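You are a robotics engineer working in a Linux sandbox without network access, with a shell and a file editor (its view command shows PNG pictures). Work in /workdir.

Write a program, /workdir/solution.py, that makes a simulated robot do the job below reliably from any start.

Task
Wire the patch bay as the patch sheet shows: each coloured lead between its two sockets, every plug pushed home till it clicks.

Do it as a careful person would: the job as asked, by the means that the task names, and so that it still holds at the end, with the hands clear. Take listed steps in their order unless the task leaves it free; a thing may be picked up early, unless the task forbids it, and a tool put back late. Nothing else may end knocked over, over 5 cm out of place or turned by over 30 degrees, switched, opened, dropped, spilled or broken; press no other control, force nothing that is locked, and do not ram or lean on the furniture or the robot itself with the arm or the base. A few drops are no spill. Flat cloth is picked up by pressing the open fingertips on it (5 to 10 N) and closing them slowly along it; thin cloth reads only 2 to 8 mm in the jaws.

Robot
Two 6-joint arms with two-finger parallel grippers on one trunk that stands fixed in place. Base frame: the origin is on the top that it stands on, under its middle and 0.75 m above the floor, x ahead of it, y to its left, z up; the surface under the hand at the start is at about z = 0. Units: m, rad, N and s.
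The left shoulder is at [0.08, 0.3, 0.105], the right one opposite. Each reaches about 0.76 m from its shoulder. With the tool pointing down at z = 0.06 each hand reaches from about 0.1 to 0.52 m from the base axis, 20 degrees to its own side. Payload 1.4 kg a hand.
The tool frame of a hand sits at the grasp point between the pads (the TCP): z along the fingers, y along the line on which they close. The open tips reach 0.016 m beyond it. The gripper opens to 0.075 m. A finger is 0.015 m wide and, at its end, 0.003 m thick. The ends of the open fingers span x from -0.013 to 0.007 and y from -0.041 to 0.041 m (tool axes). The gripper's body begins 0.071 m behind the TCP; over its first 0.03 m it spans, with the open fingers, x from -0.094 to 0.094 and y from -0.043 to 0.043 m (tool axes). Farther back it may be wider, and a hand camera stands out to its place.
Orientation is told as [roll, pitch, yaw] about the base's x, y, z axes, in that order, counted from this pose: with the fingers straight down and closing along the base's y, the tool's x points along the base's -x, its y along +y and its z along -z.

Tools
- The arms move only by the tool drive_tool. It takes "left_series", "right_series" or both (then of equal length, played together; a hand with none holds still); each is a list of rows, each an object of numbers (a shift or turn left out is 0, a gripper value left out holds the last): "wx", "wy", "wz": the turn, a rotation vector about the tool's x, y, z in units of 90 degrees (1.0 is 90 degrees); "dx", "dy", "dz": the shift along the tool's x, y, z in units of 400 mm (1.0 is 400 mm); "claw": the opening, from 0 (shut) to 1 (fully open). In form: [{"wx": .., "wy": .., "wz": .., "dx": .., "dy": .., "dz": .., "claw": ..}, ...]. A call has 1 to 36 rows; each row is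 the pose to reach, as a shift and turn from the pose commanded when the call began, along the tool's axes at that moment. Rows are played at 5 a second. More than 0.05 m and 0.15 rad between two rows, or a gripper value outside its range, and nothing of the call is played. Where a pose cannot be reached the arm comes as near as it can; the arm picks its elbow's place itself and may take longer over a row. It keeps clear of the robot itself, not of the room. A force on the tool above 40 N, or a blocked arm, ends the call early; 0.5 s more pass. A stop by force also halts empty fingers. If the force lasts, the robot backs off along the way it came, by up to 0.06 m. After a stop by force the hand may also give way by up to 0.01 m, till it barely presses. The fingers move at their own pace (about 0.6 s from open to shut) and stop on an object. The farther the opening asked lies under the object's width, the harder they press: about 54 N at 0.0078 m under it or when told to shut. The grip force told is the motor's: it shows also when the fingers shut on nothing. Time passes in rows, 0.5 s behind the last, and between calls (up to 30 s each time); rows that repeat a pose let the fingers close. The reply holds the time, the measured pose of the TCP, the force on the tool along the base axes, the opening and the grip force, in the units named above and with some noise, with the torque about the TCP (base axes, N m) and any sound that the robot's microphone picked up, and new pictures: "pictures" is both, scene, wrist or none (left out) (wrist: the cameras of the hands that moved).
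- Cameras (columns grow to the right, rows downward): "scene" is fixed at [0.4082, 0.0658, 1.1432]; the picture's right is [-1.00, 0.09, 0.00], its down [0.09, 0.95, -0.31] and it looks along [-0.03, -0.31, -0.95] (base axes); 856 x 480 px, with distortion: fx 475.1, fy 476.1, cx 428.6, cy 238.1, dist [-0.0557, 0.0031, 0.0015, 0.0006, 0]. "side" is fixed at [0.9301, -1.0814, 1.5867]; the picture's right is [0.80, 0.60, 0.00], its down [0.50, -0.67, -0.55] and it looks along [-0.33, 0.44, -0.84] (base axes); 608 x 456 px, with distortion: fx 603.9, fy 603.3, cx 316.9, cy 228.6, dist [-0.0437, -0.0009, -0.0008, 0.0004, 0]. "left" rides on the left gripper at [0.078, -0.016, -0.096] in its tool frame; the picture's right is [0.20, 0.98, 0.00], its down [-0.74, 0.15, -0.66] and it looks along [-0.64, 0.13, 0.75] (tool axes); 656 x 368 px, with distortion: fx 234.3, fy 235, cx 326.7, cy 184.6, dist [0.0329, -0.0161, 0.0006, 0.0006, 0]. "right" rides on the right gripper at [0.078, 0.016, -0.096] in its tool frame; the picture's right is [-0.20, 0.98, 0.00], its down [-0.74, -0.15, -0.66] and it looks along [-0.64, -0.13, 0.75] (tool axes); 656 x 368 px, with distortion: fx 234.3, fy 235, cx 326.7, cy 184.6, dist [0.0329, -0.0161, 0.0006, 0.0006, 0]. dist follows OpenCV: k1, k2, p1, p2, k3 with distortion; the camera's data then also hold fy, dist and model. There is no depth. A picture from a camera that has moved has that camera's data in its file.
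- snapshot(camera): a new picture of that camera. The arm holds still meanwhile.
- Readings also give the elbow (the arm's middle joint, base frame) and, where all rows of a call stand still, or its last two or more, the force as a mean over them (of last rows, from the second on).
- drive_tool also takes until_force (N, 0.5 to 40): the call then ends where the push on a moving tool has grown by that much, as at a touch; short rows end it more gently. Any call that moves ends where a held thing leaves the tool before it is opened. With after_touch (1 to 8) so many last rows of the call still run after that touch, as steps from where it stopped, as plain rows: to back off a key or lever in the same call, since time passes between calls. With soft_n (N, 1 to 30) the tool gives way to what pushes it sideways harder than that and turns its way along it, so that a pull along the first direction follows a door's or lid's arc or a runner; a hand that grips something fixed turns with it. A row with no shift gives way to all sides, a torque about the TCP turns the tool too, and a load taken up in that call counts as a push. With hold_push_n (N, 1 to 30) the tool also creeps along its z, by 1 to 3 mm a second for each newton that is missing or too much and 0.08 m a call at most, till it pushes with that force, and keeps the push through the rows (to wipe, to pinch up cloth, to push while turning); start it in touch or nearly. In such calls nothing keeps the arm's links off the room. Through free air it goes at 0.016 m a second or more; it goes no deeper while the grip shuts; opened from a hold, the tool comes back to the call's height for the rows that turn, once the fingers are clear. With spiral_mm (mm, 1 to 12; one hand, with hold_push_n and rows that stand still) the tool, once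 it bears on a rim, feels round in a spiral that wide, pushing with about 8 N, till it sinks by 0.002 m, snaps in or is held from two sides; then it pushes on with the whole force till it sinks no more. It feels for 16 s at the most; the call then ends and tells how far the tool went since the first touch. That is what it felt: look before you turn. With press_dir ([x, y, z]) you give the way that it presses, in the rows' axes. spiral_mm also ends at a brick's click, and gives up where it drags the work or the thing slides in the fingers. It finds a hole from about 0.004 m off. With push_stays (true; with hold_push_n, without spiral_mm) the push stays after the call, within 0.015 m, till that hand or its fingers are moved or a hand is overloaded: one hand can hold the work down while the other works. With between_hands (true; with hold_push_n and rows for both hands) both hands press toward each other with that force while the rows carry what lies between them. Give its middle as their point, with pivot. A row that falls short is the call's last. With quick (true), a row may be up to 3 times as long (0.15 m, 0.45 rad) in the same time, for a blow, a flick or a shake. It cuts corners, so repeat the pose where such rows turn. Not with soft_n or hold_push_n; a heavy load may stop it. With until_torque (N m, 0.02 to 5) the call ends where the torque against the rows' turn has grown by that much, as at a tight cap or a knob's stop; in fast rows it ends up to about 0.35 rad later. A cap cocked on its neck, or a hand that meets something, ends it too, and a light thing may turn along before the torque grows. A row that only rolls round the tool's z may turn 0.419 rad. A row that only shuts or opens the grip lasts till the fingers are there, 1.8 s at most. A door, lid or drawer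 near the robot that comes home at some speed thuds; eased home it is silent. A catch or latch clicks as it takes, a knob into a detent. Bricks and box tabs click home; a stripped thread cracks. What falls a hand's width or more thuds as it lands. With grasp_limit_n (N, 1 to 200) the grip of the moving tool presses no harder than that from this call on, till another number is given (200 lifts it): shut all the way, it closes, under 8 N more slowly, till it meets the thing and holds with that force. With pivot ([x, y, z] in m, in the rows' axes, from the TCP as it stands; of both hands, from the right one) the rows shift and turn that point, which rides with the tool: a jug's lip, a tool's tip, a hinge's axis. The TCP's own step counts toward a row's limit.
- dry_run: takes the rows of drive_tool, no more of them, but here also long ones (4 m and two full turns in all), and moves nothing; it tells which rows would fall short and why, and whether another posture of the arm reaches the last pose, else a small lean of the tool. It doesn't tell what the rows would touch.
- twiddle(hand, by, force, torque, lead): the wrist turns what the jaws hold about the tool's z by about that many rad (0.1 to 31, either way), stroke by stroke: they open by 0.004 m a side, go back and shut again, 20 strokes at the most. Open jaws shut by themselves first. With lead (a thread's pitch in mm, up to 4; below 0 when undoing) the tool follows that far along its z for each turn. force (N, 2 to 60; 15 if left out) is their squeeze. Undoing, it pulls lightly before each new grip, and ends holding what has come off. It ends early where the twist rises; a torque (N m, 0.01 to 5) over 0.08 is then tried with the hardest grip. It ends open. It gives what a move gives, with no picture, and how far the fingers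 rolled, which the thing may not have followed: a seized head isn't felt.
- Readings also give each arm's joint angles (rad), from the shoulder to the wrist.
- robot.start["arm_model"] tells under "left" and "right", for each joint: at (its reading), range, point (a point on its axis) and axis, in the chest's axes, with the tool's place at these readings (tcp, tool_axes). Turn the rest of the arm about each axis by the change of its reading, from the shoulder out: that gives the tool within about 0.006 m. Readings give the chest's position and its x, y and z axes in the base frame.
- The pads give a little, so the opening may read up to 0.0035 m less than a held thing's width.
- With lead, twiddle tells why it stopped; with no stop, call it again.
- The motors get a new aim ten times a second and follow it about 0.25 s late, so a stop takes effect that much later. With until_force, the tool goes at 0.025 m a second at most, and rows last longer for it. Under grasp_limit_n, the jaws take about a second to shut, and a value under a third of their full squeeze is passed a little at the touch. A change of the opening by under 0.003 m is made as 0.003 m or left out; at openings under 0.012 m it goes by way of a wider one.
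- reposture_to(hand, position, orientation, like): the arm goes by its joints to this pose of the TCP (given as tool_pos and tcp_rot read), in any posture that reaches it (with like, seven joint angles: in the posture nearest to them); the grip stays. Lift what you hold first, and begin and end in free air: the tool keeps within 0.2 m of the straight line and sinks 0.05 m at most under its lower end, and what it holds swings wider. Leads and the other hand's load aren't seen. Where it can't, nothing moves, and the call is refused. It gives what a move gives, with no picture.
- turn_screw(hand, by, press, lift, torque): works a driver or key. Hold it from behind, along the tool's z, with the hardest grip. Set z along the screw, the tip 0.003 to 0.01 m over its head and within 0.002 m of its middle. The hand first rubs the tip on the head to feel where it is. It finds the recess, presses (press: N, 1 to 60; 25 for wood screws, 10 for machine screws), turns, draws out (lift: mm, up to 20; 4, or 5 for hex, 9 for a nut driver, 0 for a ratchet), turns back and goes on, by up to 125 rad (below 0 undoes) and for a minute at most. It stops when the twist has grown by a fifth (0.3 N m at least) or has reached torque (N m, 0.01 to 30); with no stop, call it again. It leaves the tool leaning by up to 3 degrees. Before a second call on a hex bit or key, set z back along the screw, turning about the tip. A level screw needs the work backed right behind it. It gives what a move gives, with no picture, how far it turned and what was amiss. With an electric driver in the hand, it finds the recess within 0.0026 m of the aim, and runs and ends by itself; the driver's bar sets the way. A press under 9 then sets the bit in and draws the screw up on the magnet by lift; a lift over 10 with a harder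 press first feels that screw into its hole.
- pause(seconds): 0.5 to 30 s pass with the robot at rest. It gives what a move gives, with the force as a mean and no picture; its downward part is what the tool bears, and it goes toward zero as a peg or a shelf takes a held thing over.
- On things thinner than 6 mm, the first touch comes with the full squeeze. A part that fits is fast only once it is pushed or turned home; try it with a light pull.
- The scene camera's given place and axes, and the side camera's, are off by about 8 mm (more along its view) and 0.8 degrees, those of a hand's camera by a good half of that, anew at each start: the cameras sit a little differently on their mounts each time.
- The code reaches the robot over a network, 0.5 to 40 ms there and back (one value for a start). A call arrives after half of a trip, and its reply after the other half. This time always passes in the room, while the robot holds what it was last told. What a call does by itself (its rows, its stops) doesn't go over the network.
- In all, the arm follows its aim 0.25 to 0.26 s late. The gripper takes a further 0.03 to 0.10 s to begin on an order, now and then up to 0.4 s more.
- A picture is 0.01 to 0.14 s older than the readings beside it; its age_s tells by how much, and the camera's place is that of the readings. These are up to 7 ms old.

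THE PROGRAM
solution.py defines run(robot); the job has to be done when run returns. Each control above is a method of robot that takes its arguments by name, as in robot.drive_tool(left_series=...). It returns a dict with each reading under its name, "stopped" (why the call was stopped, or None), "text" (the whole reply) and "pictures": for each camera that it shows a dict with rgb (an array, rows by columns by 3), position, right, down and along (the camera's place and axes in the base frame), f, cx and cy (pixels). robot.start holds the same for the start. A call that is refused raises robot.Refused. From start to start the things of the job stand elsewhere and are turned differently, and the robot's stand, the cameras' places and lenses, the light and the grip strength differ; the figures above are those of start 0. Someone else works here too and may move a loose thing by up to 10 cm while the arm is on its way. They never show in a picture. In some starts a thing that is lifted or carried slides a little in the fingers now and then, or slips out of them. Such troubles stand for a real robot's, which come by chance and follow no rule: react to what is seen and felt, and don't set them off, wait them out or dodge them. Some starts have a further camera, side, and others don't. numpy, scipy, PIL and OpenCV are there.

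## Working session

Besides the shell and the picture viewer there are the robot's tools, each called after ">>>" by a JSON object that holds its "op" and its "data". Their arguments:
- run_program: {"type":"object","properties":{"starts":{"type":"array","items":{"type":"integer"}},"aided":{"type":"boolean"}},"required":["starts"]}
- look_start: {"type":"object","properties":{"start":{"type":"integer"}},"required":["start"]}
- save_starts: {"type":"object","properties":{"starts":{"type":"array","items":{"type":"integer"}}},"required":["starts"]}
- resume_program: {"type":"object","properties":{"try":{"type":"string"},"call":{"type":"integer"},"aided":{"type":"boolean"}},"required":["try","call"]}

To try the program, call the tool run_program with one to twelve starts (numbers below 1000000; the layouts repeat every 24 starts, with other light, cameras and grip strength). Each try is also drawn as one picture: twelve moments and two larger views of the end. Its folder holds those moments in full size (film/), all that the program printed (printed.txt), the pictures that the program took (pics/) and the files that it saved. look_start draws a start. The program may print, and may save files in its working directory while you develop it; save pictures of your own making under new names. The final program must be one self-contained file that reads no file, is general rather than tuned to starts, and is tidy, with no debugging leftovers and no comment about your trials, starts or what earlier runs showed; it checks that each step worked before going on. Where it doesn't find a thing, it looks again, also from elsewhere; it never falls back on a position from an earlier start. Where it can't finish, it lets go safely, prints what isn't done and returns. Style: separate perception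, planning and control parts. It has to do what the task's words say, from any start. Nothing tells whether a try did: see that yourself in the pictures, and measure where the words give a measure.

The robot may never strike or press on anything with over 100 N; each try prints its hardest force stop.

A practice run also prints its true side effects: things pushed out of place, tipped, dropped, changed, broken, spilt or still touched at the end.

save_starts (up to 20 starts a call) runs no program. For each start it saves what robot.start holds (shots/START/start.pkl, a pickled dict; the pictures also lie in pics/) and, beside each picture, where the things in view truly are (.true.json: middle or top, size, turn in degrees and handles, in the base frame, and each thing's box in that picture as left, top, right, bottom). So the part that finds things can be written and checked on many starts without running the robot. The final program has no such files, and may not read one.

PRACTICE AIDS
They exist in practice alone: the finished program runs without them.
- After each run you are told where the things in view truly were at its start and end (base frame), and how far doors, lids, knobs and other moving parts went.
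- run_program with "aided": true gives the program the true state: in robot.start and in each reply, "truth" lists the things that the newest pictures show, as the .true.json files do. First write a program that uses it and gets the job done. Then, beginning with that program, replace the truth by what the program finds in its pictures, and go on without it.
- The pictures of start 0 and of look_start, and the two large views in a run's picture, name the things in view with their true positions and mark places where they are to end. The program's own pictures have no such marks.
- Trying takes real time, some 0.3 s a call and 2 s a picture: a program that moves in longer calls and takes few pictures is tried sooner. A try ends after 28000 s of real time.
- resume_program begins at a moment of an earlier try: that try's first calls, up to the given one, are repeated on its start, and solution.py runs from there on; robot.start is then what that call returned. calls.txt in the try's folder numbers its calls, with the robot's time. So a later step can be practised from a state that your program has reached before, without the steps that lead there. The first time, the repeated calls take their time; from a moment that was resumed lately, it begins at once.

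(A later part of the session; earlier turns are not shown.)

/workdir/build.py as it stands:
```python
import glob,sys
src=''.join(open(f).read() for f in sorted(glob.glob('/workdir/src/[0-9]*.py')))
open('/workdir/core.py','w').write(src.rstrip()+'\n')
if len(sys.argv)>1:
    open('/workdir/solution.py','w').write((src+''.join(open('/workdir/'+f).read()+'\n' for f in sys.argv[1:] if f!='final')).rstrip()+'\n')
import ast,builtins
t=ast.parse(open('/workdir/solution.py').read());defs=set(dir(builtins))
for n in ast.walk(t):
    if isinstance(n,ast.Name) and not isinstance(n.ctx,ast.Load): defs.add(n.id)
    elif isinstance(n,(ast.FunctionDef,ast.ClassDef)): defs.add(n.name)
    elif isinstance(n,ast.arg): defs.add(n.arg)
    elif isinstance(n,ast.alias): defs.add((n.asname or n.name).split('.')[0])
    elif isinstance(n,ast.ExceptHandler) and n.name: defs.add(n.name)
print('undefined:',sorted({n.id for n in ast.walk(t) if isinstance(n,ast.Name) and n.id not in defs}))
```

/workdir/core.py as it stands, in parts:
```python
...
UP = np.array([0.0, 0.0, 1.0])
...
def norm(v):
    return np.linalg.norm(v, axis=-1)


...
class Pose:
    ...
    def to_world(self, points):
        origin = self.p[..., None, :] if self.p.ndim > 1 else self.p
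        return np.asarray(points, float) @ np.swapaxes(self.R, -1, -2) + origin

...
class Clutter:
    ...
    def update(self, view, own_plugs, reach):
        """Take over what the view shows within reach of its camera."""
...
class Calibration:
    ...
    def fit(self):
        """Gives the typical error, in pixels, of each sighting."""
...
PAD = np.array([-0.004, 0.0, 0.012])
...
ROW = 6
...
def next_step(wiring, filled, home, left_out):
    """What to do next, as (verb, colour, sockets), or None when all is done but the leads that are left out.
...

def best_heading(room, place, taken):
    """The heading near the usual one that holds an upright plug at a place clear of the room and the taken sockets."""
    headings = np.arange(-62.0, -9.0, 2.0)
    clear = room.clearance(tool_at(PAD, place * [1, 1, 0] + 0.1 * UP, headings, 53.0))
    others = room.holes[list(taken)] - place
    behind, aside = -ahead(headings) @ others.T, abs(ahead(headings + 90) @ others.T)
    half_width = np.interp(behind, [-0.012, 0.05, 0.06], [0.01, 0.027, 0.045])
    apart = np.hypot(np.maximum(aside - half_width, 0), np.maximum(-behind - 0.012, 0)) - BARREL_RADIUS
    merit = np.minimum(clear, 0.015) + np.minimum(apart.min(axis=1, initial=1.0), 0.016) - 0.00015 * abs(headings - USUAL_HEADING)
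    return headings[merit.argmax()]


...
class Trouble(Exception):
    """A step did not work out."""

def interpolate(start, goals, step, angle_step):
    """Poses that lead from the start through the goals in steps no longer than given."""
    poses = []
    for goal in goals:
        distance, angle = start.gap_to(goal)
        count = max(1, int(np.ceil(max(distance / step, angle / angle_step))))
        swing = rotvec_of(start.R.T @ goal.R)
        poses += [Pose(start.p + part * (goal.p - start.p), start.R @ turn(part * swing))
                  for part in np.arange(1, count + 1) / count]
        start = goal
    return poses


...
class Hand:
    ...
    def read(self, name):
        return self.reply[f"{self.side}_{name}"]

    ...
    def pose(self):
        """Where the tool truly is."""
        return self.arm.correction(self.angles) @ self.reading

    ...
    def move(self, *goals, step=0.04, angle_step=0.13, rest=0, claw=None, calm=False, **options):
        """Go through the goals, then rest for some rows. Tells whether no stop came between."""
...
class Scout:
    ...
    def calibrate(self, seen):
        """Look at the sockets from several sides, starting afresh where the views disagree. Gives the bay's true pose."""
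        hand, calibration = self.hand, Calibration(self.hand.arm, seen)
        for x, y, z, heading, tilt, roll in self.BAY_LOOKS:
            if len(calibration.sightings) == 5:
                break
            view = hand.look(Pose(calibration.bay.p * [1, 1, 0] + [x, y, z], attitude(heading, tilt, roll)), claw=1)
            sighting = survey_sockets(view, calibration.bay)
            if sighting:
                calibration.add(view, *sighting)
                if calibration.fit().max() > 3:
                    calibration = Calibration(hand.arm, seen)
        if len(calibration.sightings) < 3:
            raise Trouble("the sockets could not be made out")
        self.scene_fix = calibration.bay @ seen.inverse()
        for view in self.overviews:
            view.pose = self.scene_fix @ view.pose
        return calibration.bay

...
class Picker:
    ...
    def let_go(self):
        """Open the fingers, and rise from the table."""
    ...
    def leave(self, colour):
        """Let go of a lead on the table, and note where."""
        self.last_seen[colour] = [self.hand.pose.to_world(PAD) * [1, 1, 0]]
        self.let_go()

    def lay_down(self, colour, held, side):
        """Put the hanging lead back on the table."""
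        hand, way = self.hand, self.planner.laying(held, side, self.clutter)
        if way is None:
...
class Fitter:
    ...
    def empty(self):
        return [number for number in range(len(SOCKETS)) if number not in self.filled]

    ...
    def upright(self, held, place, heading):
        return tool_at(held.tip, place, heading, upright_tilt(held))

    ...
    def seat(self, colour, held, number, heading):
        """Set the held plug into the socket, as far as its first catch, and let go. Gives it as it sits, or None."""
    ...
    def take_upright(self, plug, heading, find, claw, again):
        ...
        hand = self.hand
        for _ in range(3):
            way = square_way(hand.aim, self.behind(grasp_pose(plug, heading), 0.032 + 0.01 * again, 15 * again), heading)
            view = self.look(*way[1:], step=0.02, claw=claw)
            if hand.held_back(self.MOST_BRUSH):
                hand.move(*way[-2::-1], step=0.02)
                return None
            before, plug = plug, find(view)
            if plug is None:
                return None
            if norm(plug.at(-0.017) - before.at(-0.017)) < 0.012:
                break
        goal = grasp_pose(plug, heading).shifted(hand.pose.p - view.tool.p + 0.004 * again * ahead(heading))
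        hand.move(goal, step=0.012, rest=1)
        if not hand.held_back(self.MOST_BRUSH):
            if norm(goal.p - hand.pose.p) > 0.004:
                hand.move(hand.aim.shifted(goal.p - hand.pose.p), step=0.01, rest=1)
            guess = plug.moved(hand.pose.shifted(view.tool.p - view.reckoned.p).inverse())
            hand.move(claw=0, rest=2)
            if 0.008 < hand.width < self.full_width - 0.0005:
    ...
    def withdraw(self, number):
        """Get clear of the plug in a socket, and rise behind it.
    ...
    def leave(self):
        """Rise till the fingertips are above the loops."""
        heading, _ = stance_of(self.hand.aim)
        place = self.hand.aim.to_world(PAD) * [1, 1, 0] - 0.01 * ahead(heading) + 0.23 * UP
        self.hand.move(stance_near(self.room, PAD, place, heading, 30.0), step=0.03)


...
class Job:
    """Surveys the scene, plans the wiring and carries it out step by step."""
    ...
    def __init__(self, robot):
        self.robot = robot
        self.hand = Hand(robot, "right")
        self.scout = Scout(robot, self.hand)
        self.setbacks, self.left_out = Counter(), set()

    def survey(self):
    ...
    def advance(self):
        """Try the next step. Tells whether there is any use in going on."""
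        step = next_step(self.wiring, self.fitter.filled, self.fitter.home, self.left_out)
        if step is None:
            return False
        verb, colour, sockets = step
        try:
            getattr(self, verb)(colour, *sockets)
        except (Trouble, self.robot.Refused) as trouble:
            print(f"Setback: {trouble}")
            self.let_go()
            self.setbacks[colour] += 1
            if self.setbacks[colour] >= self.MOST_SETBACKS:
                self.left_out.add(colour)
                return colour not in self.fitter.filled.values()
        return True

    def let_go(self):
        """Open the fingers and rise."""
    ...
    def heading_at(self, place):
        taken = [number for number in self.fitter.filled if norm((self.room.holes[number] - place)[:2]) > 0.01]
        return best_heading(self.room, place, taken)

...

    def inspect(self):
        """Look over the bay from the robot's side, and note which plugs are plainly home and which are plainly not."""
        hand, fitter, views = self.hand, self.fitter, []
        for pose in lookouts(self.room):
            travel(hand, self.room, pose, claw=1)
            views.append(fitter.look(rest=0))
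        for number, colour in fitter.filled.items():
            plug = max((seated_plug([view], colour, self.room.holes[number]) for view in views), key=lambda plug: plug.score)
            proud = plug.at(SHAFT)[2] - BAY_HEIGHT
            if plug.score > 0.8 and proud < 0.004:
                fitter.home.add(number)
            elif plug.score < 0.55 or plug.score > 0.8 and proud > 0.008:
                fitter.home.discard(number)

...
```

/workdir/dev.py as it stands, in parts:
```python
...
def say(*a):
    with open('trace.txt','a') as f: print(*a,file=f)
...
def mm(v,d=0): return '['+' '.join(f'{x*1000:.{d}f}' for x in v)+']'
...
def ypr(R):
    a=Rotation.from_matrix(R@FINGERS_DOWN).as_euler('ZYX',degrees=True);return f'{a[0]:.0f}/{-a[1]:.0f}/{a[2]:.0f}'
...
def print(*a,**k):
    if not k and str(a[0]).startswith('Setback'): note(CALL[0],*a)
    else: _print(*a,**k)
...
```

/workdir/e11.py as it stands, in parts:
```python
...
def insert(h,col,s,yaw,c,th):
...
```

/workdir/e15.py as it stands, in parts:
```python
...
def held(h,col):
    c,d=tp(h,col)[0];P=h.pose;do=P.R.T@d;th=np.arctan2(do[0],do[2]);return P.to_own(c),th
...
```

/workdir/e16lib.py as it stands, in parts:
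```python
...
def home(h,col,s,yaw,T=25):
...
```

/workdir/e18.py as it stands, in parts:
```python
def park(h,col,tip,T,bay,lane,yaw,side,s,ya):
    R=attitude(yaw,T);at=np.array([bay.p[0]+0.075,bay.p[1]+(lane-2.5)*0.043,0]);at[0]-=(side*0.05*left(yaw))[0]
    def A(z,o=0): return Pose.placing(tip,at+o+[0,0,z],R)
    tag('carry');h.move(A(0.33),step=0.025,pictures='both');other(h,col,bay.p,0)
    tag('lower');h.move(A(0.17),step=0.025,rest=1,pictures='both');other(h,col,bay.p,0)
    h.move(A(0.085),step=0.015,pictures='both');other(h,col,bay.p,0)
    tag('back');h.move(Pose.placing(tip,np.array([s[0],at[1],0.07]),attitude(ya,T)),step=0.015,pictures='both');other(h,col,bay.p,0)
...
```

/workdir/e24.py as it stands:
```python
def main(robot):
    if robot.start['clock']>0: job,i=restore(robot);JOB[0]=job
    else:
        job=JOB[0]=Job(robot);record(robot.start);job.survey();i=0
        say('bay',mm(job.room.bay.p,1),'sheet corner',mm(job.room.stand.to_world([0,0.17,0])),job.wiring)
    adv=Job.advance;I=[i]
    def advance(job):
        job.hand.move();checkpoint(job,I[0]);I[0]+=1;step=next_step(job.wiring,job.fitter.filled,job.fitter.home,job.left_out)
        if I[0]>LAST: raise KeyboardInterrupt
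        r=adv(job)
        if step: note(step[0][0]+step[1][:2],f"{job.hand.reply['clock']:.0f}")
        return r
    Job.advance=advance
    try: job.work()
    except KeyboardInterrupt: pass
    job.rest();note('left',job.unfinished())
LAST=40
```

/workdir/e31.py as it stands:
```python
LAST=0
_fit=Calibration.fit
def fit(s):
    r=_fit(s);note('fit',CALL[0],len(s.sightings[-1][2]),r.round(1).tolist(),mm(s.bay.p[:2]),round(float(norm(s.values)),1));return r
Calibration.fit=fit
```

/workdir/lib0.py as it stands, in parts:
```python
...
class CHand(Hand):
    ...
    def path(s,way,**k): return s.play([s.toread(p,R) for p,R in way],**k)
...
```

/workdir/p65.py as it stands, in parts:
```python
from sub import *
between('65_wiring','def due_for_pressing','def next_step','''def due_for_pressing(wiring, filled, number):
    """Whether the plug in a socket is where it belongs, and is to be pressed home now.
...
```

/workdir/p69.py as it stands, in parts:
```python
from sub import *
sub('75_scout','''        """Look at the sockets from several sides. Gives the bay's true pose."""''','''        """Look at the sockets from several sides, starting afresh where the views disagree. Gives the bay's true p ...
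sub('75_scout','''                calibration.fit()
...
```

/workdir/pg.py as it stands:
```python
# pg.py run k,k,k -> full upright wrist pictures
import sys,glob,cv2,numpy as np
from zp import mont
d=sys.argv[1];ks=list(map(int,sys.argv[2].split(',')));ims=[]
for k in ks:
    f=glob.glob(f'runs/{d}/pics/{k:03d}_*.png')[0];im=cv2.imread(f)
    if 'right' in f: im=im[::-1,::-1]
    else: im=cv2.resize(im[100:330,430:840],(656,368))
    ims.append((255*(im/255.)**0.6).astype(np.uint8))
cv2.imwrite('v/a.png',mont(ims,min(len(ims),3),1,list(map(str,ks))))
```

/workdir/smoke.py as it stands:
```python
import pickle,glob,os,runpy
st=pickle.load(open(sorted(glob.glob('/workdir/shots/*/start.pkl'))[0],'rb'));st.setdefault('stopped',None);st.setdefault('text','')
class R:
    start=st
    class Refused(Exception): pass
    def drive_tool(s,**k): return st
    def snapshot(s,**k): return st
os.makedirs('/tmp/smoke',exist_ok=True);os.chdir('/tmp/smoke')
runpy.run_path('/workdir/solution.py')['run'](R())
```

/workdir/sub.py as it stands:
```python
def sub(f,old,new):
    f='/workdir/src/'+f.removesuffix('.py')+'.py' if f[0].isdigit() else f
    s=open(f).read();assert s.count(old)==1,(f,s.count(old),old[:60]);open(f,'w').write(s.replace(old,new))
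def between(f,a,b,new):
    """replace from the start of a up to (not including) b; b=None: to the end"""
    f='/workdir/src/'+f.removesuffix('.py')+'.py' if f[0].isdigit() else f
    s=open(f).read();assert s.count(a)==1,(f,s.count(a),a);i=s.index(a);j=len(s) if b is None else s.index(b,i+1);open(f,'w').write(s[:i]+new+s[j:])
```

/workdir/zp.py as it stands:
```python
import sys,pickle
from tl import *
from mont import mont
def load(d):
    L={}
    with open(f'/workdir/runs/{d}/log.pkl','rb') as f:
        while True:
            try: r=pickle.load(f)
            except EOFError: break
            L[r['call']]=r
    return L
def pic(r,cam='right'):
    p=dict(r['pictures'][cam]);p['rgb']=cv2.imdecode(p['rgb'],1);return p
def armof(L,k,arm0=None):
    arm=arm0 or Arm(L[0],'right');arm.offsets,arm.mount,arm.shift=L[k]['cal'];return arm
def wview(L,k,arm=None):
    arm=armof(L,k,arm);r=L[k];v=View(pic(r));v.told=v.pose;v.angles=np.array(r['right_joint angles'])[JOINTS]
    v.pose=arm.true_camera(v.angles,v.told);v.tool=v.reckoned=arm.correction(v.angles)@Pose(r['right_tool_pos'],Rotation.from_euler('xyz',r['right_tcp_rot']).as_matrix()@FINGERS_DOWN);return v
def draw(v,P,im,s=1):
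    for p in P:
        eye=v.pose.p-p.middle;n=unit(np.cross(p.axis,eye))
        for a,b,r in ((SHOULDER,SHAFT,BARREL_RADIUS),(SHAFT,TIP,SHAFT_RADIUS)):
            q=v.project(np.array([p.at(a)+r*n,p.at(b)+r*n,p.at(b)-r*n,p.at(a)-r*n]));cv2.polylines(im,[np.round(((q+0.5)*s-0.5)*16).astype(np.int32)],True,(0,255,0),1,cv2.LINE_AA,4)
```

View /workdir/v/a.png

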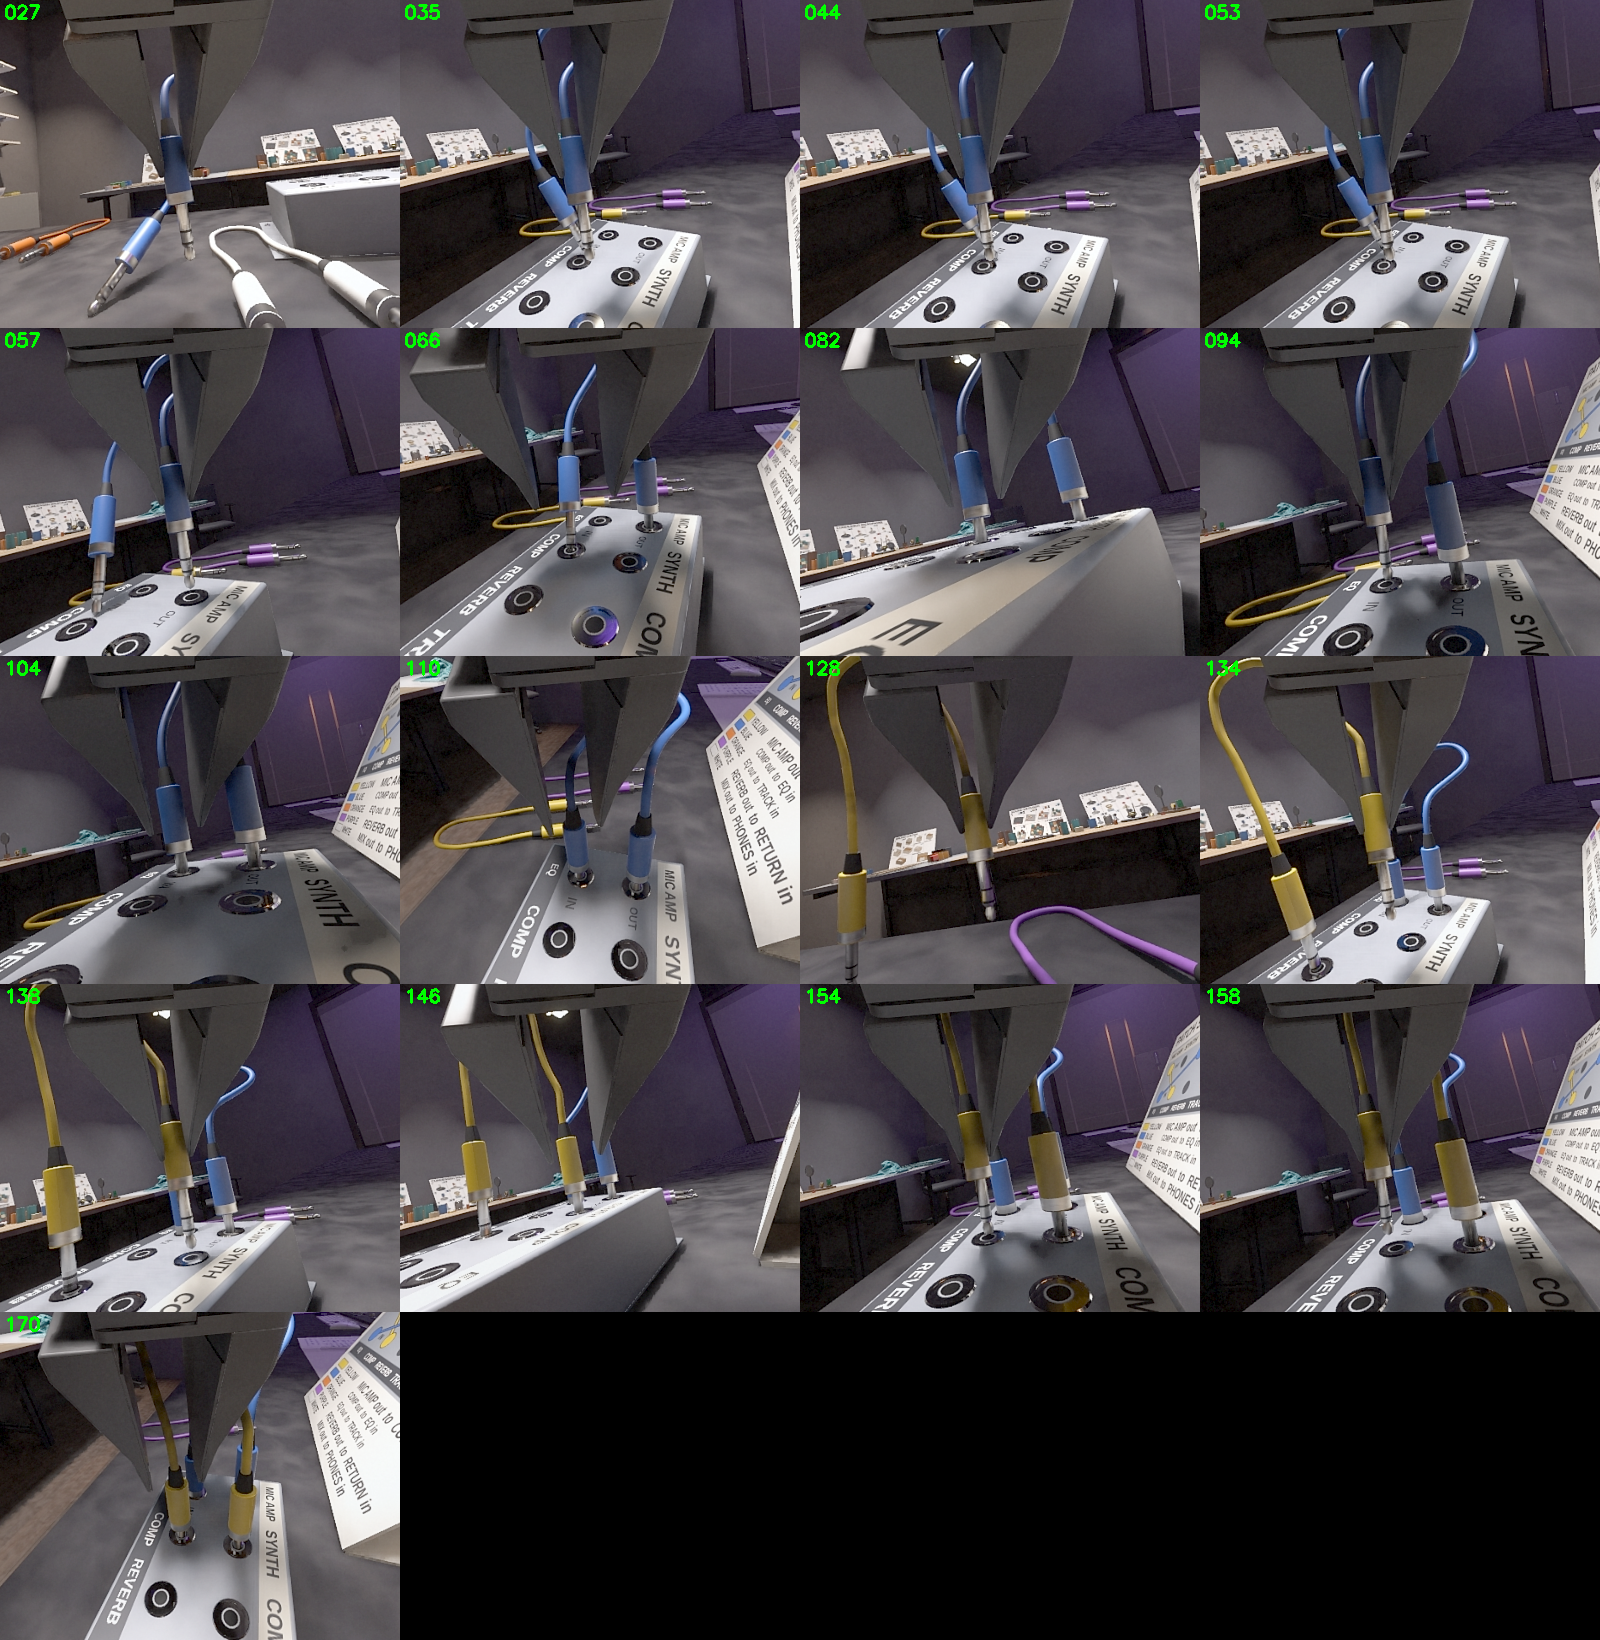

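```bash
cd /workdir && python3 pg.py 065_start9622 15,17,24,27,29,32,441,448,453; sed -n '395,425p' runs/065_start9622/calls.txt | paste - - - - ; cat runs/065_start9622/pics/448_right.json
```

```text
395 663.6 s drive_tool	396 665.0 s drive_tool	397 666.0 s drive_tool	398 667.5 s drive_tool
399 668.6 s drive_tool	400 669.8 s drive_tool	401 671.1 s drive_tool	402 672.2 s drive_tool
403 678.1 s drive_tool	404 679.0 s drive_tool	405 680.5 s drive_tool	406 682.6 s drive_tool
407 684.8 s drive_tool	408 686.7 s drive_tool	409 688.2 s drive_tool	410 689.2 s drive_tool
411 690.7 s drive_tool	412 692.7 s drive_tool	413 695.9 s drive_tool	414 698.2 s drive_tool
415 699.2 s drive_tool	416 700.9 s drive_tool	417 701.5 s drive_tool	418 702.2 s drive_tool
419 703.0 s drive_tool	420 704.6 s drive_tool	421 706.1 s drive_tool	422 707.1 s drive_tool
423 708.1 s drive_tool	424 709.7 s drive_tool	425 711.1 s drive_tool	
{"position": [0.1654, -0.2715, 0.1197], "right": [0.6826, 0.6722, 0.287], "down": [-0.137, -0.268, 0.9537], "along": [0.7179, -0.6902, -0.0909], "f": 234.3, "cx": 326.7, "cy": 184.6, "fy": 235.0, "dist": [0.0329, -0.0161, 0.0006, 0.0006, 0], "model": "radial", "age_s": 0.098}
```

View /workdir/v/a.png

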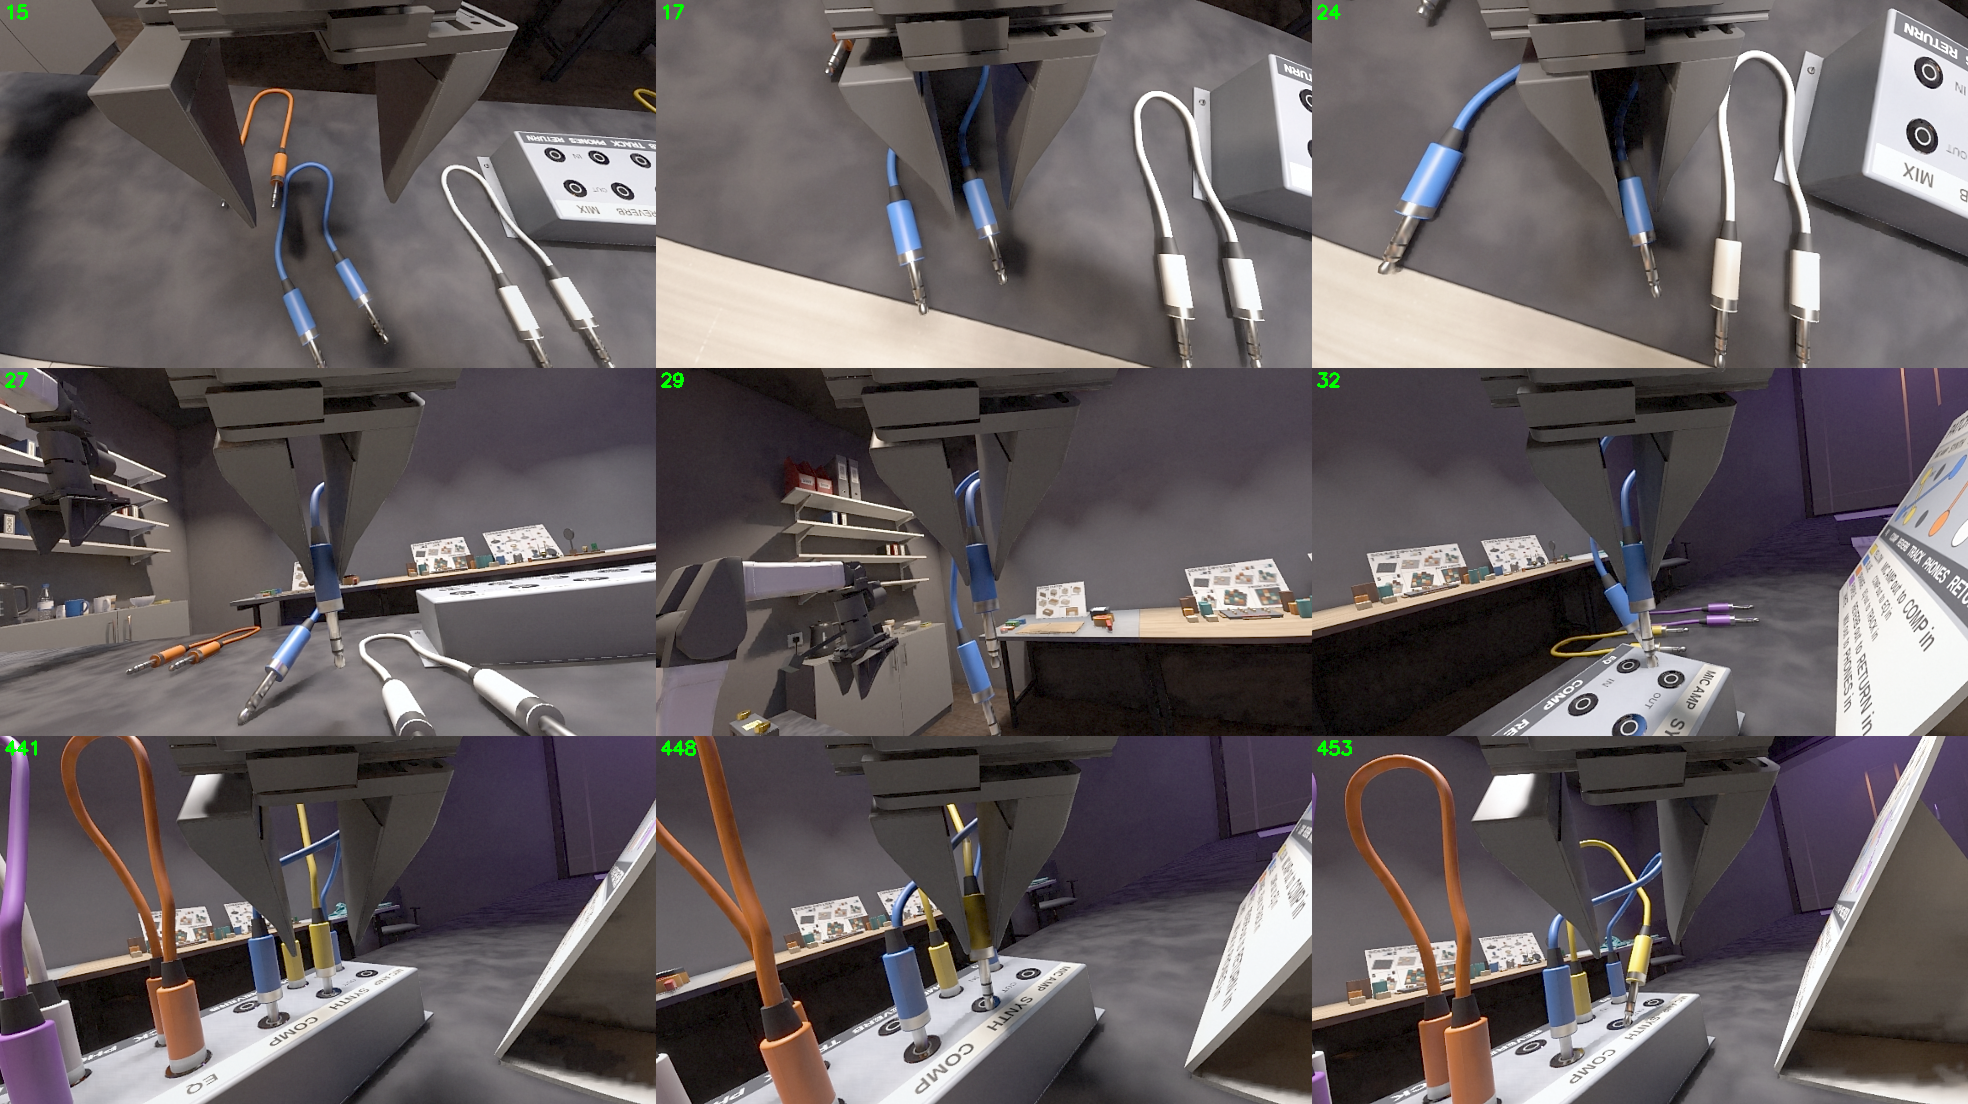

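```bash
cd /workdir; ls runs/065_start9622/pics/*_scene.png | sed 's/.*\///' | tr '\n' ' '; echo; awk 'NR>1{printf "%s:%.1f ", $1, $2-p} {p=$2}' runs/065_start9622/calls.txt | tr ' ' '\n' | sed -n '325,412p' | tr '\n' ' '; echo; for k in 379 394 403 404 409 413 423 428 429 430 437 441 448 453; do echo $k $(python3 -c "import json;print(json.load(open('runs/065_start9622/pics/${k}_right.json'))['position'])"); done; sed -n '/def shift/,/def press/p' src/90_job.py; ls runs/065_start9620/pics | head -0
```

```text
000_scene.png 003_scene.png 012_scene.png 013_scene.png 120_scene.png 180_scene.png 238_scene.png 291_scene.png 
326:1.0 327:2.2 328:0.9 329:1.1 330:1.0 331:0.9 332:1.1 333:2.2 334:1.6 335:1.6 336:2.1 337:1.4 338:1.3 339:1.2 340:3.5 341:1.0 342:1.0 343:1.0 344:1.2 345:1.0 346:1.1 347:1.2 348:2.7 349:0.8 350:1.2 351:2.6 352:1.6 353:3.1 354:2.2 355:1.4 356:1.3 357:1.1 358:1.5 359:0.9 360:1.0 361:1.4 362:1.2 363:1.3 364:0.7 365:1.2 366:2.6 367:1.1 368:1.4 369:2.4 370:1.1 371:1.1 372:1.0 373:0.9 374:1.1 375:2.2 376:1.3 377:2.9 378:2.4 379:1.5 380:1.4 381:1.1 382:3.6 383:0.9 384:1.0 385:1.0 386:1.5 387:1.1 388:1.4 389:1.1 390:0.9 391:1.2 392:2.6 393:1.1 394:2.2 395:2.3 396:1.4 397:1.0 398:1.5 399:1.1 400:1.2 401:1.3 402:1.1 403:5.9 404:0.9 405:1.5 406:2.1 407:2.2 408:1.9 409:1.5 410:1.0 411:1.5 412:2.0 413:3.2 
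379 [0.1188, -0.1809, 0.0948]
394 [0.1792, -0.0632, 0.078]
403 [0.1509, -0.1939, 0.1122]
404 [0.1519, -0.1931, 0.1051]
409 [0.1505, -0.1934, 0.0845]
413 [0.1755, -0.2099, 0.1875]
423 [0.1639, -0.2981, 0.1506]
428 [0.1583, -0.2282, 0.1139]
429 [0.1629, -0.2275, 0.1109]
430 [0.1615, -0.2276, 0.1092]
437 [0.1607, -0.2265, 0.0874]
441 [0.1477, -0.2419, 0.1111]
448 [0.1654, -0.2715, 0.1197]
453 [0.1548, -0.2209, 0.1122]
    def shift(self, colour, start, goal):
        """Move a plug from one socket to another in its row."""
        hole = self.room.holes[start]
        held = self.unplug(colour, start, loose_in(hole), self.come_behind(hole))
        self.finish(colour, held, goal, way_round(self.room, start, goal, self.fitter.filled))

    def press(self, colour, number):
```

```bash
cd /workdir && python3 build.py dev.py e24.py e31.py
```

```text
undefined: []
```

>>> {"op": "run_program", "data": {"starts": [9622], "aided": true}}

```text
start 9622: the program ran to its end; ended at 20 s after 12 calls; force stops 0; side effects: none; picture: runs/066_start9622/film.png
truly, at the start (base frame, m): purple patch lead middle [0.398, -0.573, 0.004]; purple jack plug middle [0.312, -0.628, 0.007], turned 109.0 degrees; purple jack plug middle [0.296, -0.583, 0.007], turned 109.0 degrees; yellow patch lead middle [0.451, -0.466, 0.003]; yellow jack plug middle [0.369, -0.526, 0.007], turned 113.0 degrees; yellow jack plug middle [0.351, -0.482, 0.007], turned 113.0 degrees; white patch lead middle [0.266, -0.122, 0.004]; white jack plug middle [0.176, -0.172, 0.007], turned 101.0 degrees; white jack plug middle [0.166, -0.125, 0.007], turned 101.0 degrees; blue patch lead middle [0.258, 0.056, 0.004]; blue jack plug middle [0.181, 0.003, 0.007], turned 123.0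 degrees; blue jack plug middle [0.155, 0.044, 0.007], turned 123.0 degrees; orange patch lead middle [0.387, 0.116, 0.004]; orange jack plug middle [0.289, 0.088, 0.007], turned 93.0 degrees; orange jack plug middle [0.287, 0.136, 0.007], turned 93.0 degrees; burnt valve middle [0.2, 0.48, 0.044], turned 90.0 degrees
truly, at the end (base frame, m): purple patch lead middle [0.398, -0.573, 0.004]; purple jack plug middle [0.312, -0.628, 0.007], turned 109.0 degrees; purple jack plug middle [0.296, -0.583, 0.007], turned 109.0 degrees; yellow patch lead middle [0.451, -0.466, 0.003]; yellow jack plug middle [0.369, -0.526, 0.007], turned 113.0 degrees; yellow jack plug middle [0.351, -0.482, 0.007], turned 113.0 degrees; white patch lead middle [0.266, -0.122, 0.004]; white jack plug middle [0.176, -0.172, 0.007], turned 101.0 degrees; white jack plug middle [0.166, -0.125, 0.007], turned 101.0 degrees; blue patch lead middle [0.258, 0.056, 0.004]; blue jack plug middle [0.181, 0.003, 0.007], turned 123.0 degrees; blue jack plug middle [0.155, 0.044, 0.007], turned 123.0 degrees; orange patch lead middle [0.387, 0.116, 0.004]; orange jack plug middle [0.289, 0.088, 0.007], turned 93.0 degrees; orange jack plug middle [0.287, 0.136, 0.007], turned 93.0 degrees; amplifier leaflet middle [0.006, 0.66, 0.133], turned 90.0 degrees
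fit 4 7 [0.3] [293 -284] 1.3 ; fit 5 9 [0.3, 0.2] [295 -287] 2.1 ; fit 6 12 [0.4, 0.3, 0.4] [291 -289] 2.5 ; fit 7 12 [0.8, 0.3, 0.6, 0.4] [290 -290] 2.7 ; fit 8 7 [0.8, 0.3, 0.5, 0.4, 0.5] [290 -290] 2.8 ; left ['yellow', 'orange', 'purple', 'blue', 'white']
cpu 3
```

>>> {"op": "run_program", "data": {"starts": [7220], "aided": true}}

```text
start 7220: the program ran to its end; ended at 29 s after 15 calls; force stops 0; side effects: none; picture: runs/067_start7220/film.png
truly, at the start (base frame, m): purple patch lead middle [0.329, -0.637, 0.004]; purple jack plug middle [0.227, -0.626, 0.007], turned 70.0 degrees; purple jack plug middle [0.244, -0.581, 0.007], turned 70.0 degrees; yellow patch lead middle [0.404, -0.515, 0.004]; yellow jack plug middle [0.302, -0.523, 0.007], turned 81.0 degrees; yellow jack plug middle [0.31, -0.475, 0.007], turned 81.0 degrees; white patch lead middle [0.25, -0.058, 0.004]; white jack plug middle [0.161, -0.108, 0.007], turned 106.0 degrees; white jack plug middle [0.148, -0.062, 0.007], turned 106.0 degrees; blue patch lead middle [0.377, -0.021, 0.004]; blue jack plug middle [0.278, 0.004, 0.007], turned 62.0 degrees; blue jack plug middle [0.301, 0.046, 0.007], turned 62.0 degrees; orange patch lead middle [0.262, 0.164, 0.004]; orange jack plug middle [0.165, 0.133, 0.007], turned 94.0 degrees; orange jack plug middle [0.162, 0.181, 0.007], turned 94.0 degrees; burnt valve middle [0.2, 0.48, 0.044], turned 90.0 degrees
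truly, at the end (base frame, m): purple patch lead middle [0.329, -0.637, 0.004]; purple jack plug middle [0.227, -0.626, 0.007], turned 70.0 degrees; purple jack plug middle [0.244, -0.581, 0.007], turned 70.0 degrees; yellow patch lead middle [0.404, -0.515, 0.004]; yellow jack plug middle [0.302, -0.523, 0.007], turned 81.0 degrees; yellow jack plug middle [0.31, -0.475, 0.007], turned 81.0 degrees; white patch lead middle [0.25, -0.058, 0.004]; white jack plug middle [0.161, -0.108, 0.007], turned 106.0 degrees; white jack plug middle [0.148, -0.062, 0.007], turned 106.0 degrees; blue patch lead middle [0.377, -0.021, 0.004]; blue jack plug middle [0.278, 0.004, 0.007], turned 62.0 degrees; blue jack plug middle [0.301, 0.046, 0.007], turned 62.0 degrees; orange patch lead middle [0.262, 0.164, 0.004]; orange jack plug middle [0.165, 0.133, 0.007], turned 94.0 degrees; orange jack plug middle [0.162, 0.181, 0.007], turned 94.0 degrees; burnt valve middle [0.2, 0.48, 0.044], turned 90.0 degrees
fit 4 7 [3.1] [289 -294] 0.8 ; fit 5 11 [0.2] [295 -291] 1.5 ; fit 6 12 [0.2, 0.3] [290 -291] 2.1 ; fit 7 12 [0.3, 0.3, 0.3] [290 -290] 2.2 ; fit 8 7 [0.3, 0.3, 0.3, 0.4] [290 -290] 2.2 ; fit 11 12 [0.3, 0.5, 0.4, 0.7, 1.0] [290 -289] 2.5 ; left ['yellow', 'orange', 'purple', 'blue', 'white']
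cpu 4
```

```bash
cd /workdir && for d in runs/066* runs/067*; do echo $d $(stat -c %y $d/solution.py | cut -c12-19) $(stat -c %y $d/printed.txt | cut -c12-19) $(wc -l < $d/calls.txt); ls $d | grep ck_; done
```

```text
runs/066_start9622 08:02:45 08:03:17 12
ck_0011_17.6_0.2941_0.0215.pkl
runs/067_start7220 08:03:47 08:04:20 15
ck_0014_27.4_0.3001_0.0117.pkl
```

```bash
cd /workdir && cp -r src src_065 && cat > p70.py <<'EOF'
from sub import *
sub('75_scout','''                if calibration.fit().max() > 3:
''','''                if calibration.fit().max() > 3 and len(calibration.sightings) > 1:
''')
sub('65_wiring','''def best_heading(room, place, taken):''','''def recrossing(wiring, filled, start, goal):
    """Steps that get a near plug to its goal when the loop that passes in front of it bars the way.

    The two leads are uncrossed, and then crossed the other way round.
    """
    colour, beyond = filled[start], 2 * start - goal
    other = filled.get(beyond)
    if abs(start - goal) != 1 or not 0 <= beyond < ROW or not other or (beyond - start) * (max(wiring[other]) - max(wiring[colour])) > 0:
        return []
    moves = (other, beyond, goal), (colour, start, beyond), (other, goal, start), (colour, beyond, goal), (other, start, beyond)
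    return [("shift", mover, sockets) for mover, *sockets in moves]


def best_heading(room, place, taken):''')
sub('90_job','''        self.setbacks, self.left_out = Counter(), set()
''','''        self.setbacks, self.left_out, self.detour = Counter(), set(), []
''')
sub('90_job','''        step = next_step(self.wiring, self.fitter.filled, self.fitter.home, self.left_out)
        if step is None:''','''        step = self.detour.pop(0) if self.detour else next_step(self.wiring, self.fitter.filled, self.fitter.home, self.left_out)
        if step is None:''')
sub('90_job','''            self.let_go()
            self.setbacks[colour] += 1
''','''            self.let_go()
            put_back = verb == "shift" and sockets[0] < ROW and sockets[0] in self.fitter.filled and isinstance(trouble, Barred)
            self.detour = recrossing(self.wiring, self.fitter.filled, *sockets) if put_back else []
            self.setbacks[colour] += 1
''')
sub('70_hand','''def interpolate(start''','''class Barred(Trouble):
    """A plug could not be got into the socket that it was carried to."""


def interpolate(start''')
sub('90_job','''        if plug is None:
            raise Trouble(f"the {colour} plug would not go into its socket")
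''','''        if plug is None:
            self.park(colour, held, number)
            raise Barred(f"the {colour} plug would not go into its socket")
''')
sub('90_job','''    def inspect(self):''','''    def park(self, colour, held, goal):
        """Set a plug that didn't get into its goal into another socket of that row, if one is at hand."""
        fitter, holes, tip = self.fitter, self.room.holes, self.hand.pose.to_world(held.tip)
        spare = [number for number in fitter.empty() if number != goal and number // ROW == goal // ROW]
        number = min(spare, key=lambda number: norm(holes[number] - tip), default=None)
        if number is not None and norm(holes[number] - tip) < 0.06:
            heading = self.heading_at(holes[number])
            self.hand.move(fitter.upright(held, holes[number] + 0.015 * UP, heading), step=0.015, angle_step=0.1)
            if fitter.seat(colour, held, number, heading):
                fitter.withdraw(number)
                fitter.leave()

    def inspect(self):''')
EOF
python3 p70.py
cat > e33.py <<'EOF'
_restore=restore
def restore(robot):
    job,i=_restore(robot,'066_start9622/ck_*');CALL[0]=393
    job.hand.reply=robot.start;job.hand.command=job.hand.reading;job.detour=[]
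    f=job.fitter;f.filled.update({6:'blue',7:'yellow',9:'orange',10:'white',11:'purple',4:'purple',5:'white',3:'orange',2:'blue',1:'yellow'})
    f.home.update({3,4,5,6,7,9,10,11});f.full_width=0.0128
    say('start pose',mm(job.hand.pose.to_world(PAD)),ypr(job.hand.pose.R))
    Job.inspect=lambda s:None
    return job,0
LAST=9
def checkpoint(job,i): say('STEP',i,job.fitter.filled,job.detour[:1])
EOF
python3 build.py dev.py e24.py e33.py && timeout 200 python3 smoke.py | tail -2
python3 - <<'EOF'
import sys;sys.path.insert(0,'/workdir')
from core import *
w={'yellow':(0,7),'blue':(2,6),'orange':(3,9),'purple':(4,11),'white':(5,10)}
f={6:'blue',7:'yellow',9:'orange',10:'white',11:'purple',4:'purple',5:'white',3:'orange',2:'blue',1:'yellow'}
print(recrossing(w,f,1,0))
f={6:'blue',7:'yellow',9:'orange',10:'white',11:'purple',4:'purple',5:'white',2:'orange',0:'blue',1:'yellow'}
print(recrossing(w,f,2,3),recrossing(w,f,0,2))
EOF
cat > t89.py <<'EOF'
exec(open('solution.py').read())
class R:
    start={'clock':660.0,'right_tool_pos':[0.25,-0.3,0.2]}
class W(Wrap):
    def __init__(s): 
        from zp import load
        s.start=load('066_start9622')[11];s.Refused=Exception
job,i=restore(W());print(job.wiring,next_step(job.wiring,job.fitter.filled,job.fitter.home,set()))
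EOF
python3 t89.py; rm -f trace.txt
```

```text
undefined: []
TROUBLE 11 the sockets could not be made out
cpu 2
[('shift', 'blue', [2, 0]), ('shift', 'yellow', [1, 2]), ('shift', 'blue', [0, 1]), ('shift', 'yellow', [2, 0]), ('shift', 'blue', [1, 2])]
[] []
resume 066_start9622/ck_0011_17.6_0.2941_0.0215.pkl 0.0
{'yellow': (0, 7), 'orange': (3, 9), 'purple': (4, 11), 'blue': (2, 6), 'white': (5, 10)} ('shift', 'yellow', (1, 0))
```

>>> {"op": "resume_program", "data": {"try": "065_start9622", "call": 393, "aided": true}}

```text
start 9622: the program ran to its end; ended at 859 s after 137 calls; force stops 0; side effects: none; picture: runs/068_start9622/film.png
truly, at the start (base frame, m): purple patch lead middle [0.398, -0.573, 0.004]; purple jack plug middle [0.312, -0.628, 0.007], turned 109.0 degrees; purple jack plug middle [0.296, -0.583, 0.007], turned 109.0 degrees; yellow patch lead middle [0.451, -0.466, 0.003]; yellow jack plug middle [0.369, -0.526, 0.007], turned 113.0 degrees; yellow jack plug middle [0.351, -0.482, 0.007], turned 113.0 degrees; white patch lead middle [0.266, -0.122, 0.004]; white jack plug middle [0.176, -0.172, 0.007], turned 101.0 degrees; white jack plug middle [0.166, -0.125, 0.007], turned 101.0 degrees; blue patch lead middle [0.258, 0.056, 0.004]; blue jack plug middle [0.181, 0.003, 0.007], turned 123.0 degrees; blue jack plug middle [0.155, 0.044, 0.007], turned 123.0 degrees; orange patch lead middle [0.387, 0.116, 0.004]; orange jack plug middle [0.289, 0.088, 0.007], turned 93.0 degrees; orange jack plug middle [0.287, 0.136, 0.007], turned 93.0 degrees; burnt valve middle [0.2, 0.48, 0.044], turned 90.0 degrees
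truly, at the end (base frame, m): purple patch lead middle [0.302, -0.21, 0.15]; purple jack plug middle [0.271, -0.226, 0.054], turned 46.0 degrees; purple jack plug middle [0.309, -0.183, 0.054], turned 52.0 degrees; yellow patch lead middle [0.299, -0.387, 0.151]; yellow jack plug middle [0.271, -0.398, 0.054], turned 41.0 degrees; yellow jack plug middle [0.309, -0.355, 0.054], turned 34.0 degrees; white patch lead middle [0.301, -0.209, 0.156]; white jack plug middle [0.271, -0.183, 0.065], turned 24.0 degrees; white jack plug middle [0.309, -0.226, 0.054], turned 48.0 degrees; blue patch lead middle [0.266, -0.371, 0.129]; blue jack plug middle [0.271, -0.311, 0.054], turned 60.0 degrees; blue jack plug middle [0.309, -0.397, 0.054], turned 16.0 degrees; orange patch lead middle [0.295, -0.265, 0.152]; orange jack plug middle [0.271, -0.269, 0.054], turned 62.0 degrees; orange jack plug middle [0.309, -0.268, 0.054], turned 51.0 degrees; amplifier leaflet middle [0.006, 0.66, 0.133], turned 90.0 degrees
resume 066_start9622/ck_0011_17.6_0.2941_0.0215.pkl 6.7995
415 Setback: the yellow plug would not go into its socket ; sye 690 ; sye 715 ; sbl 739 ; sye 767 ; sye 792 ; sbl 829 ; pye 854 ; left []
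cpu 4
```

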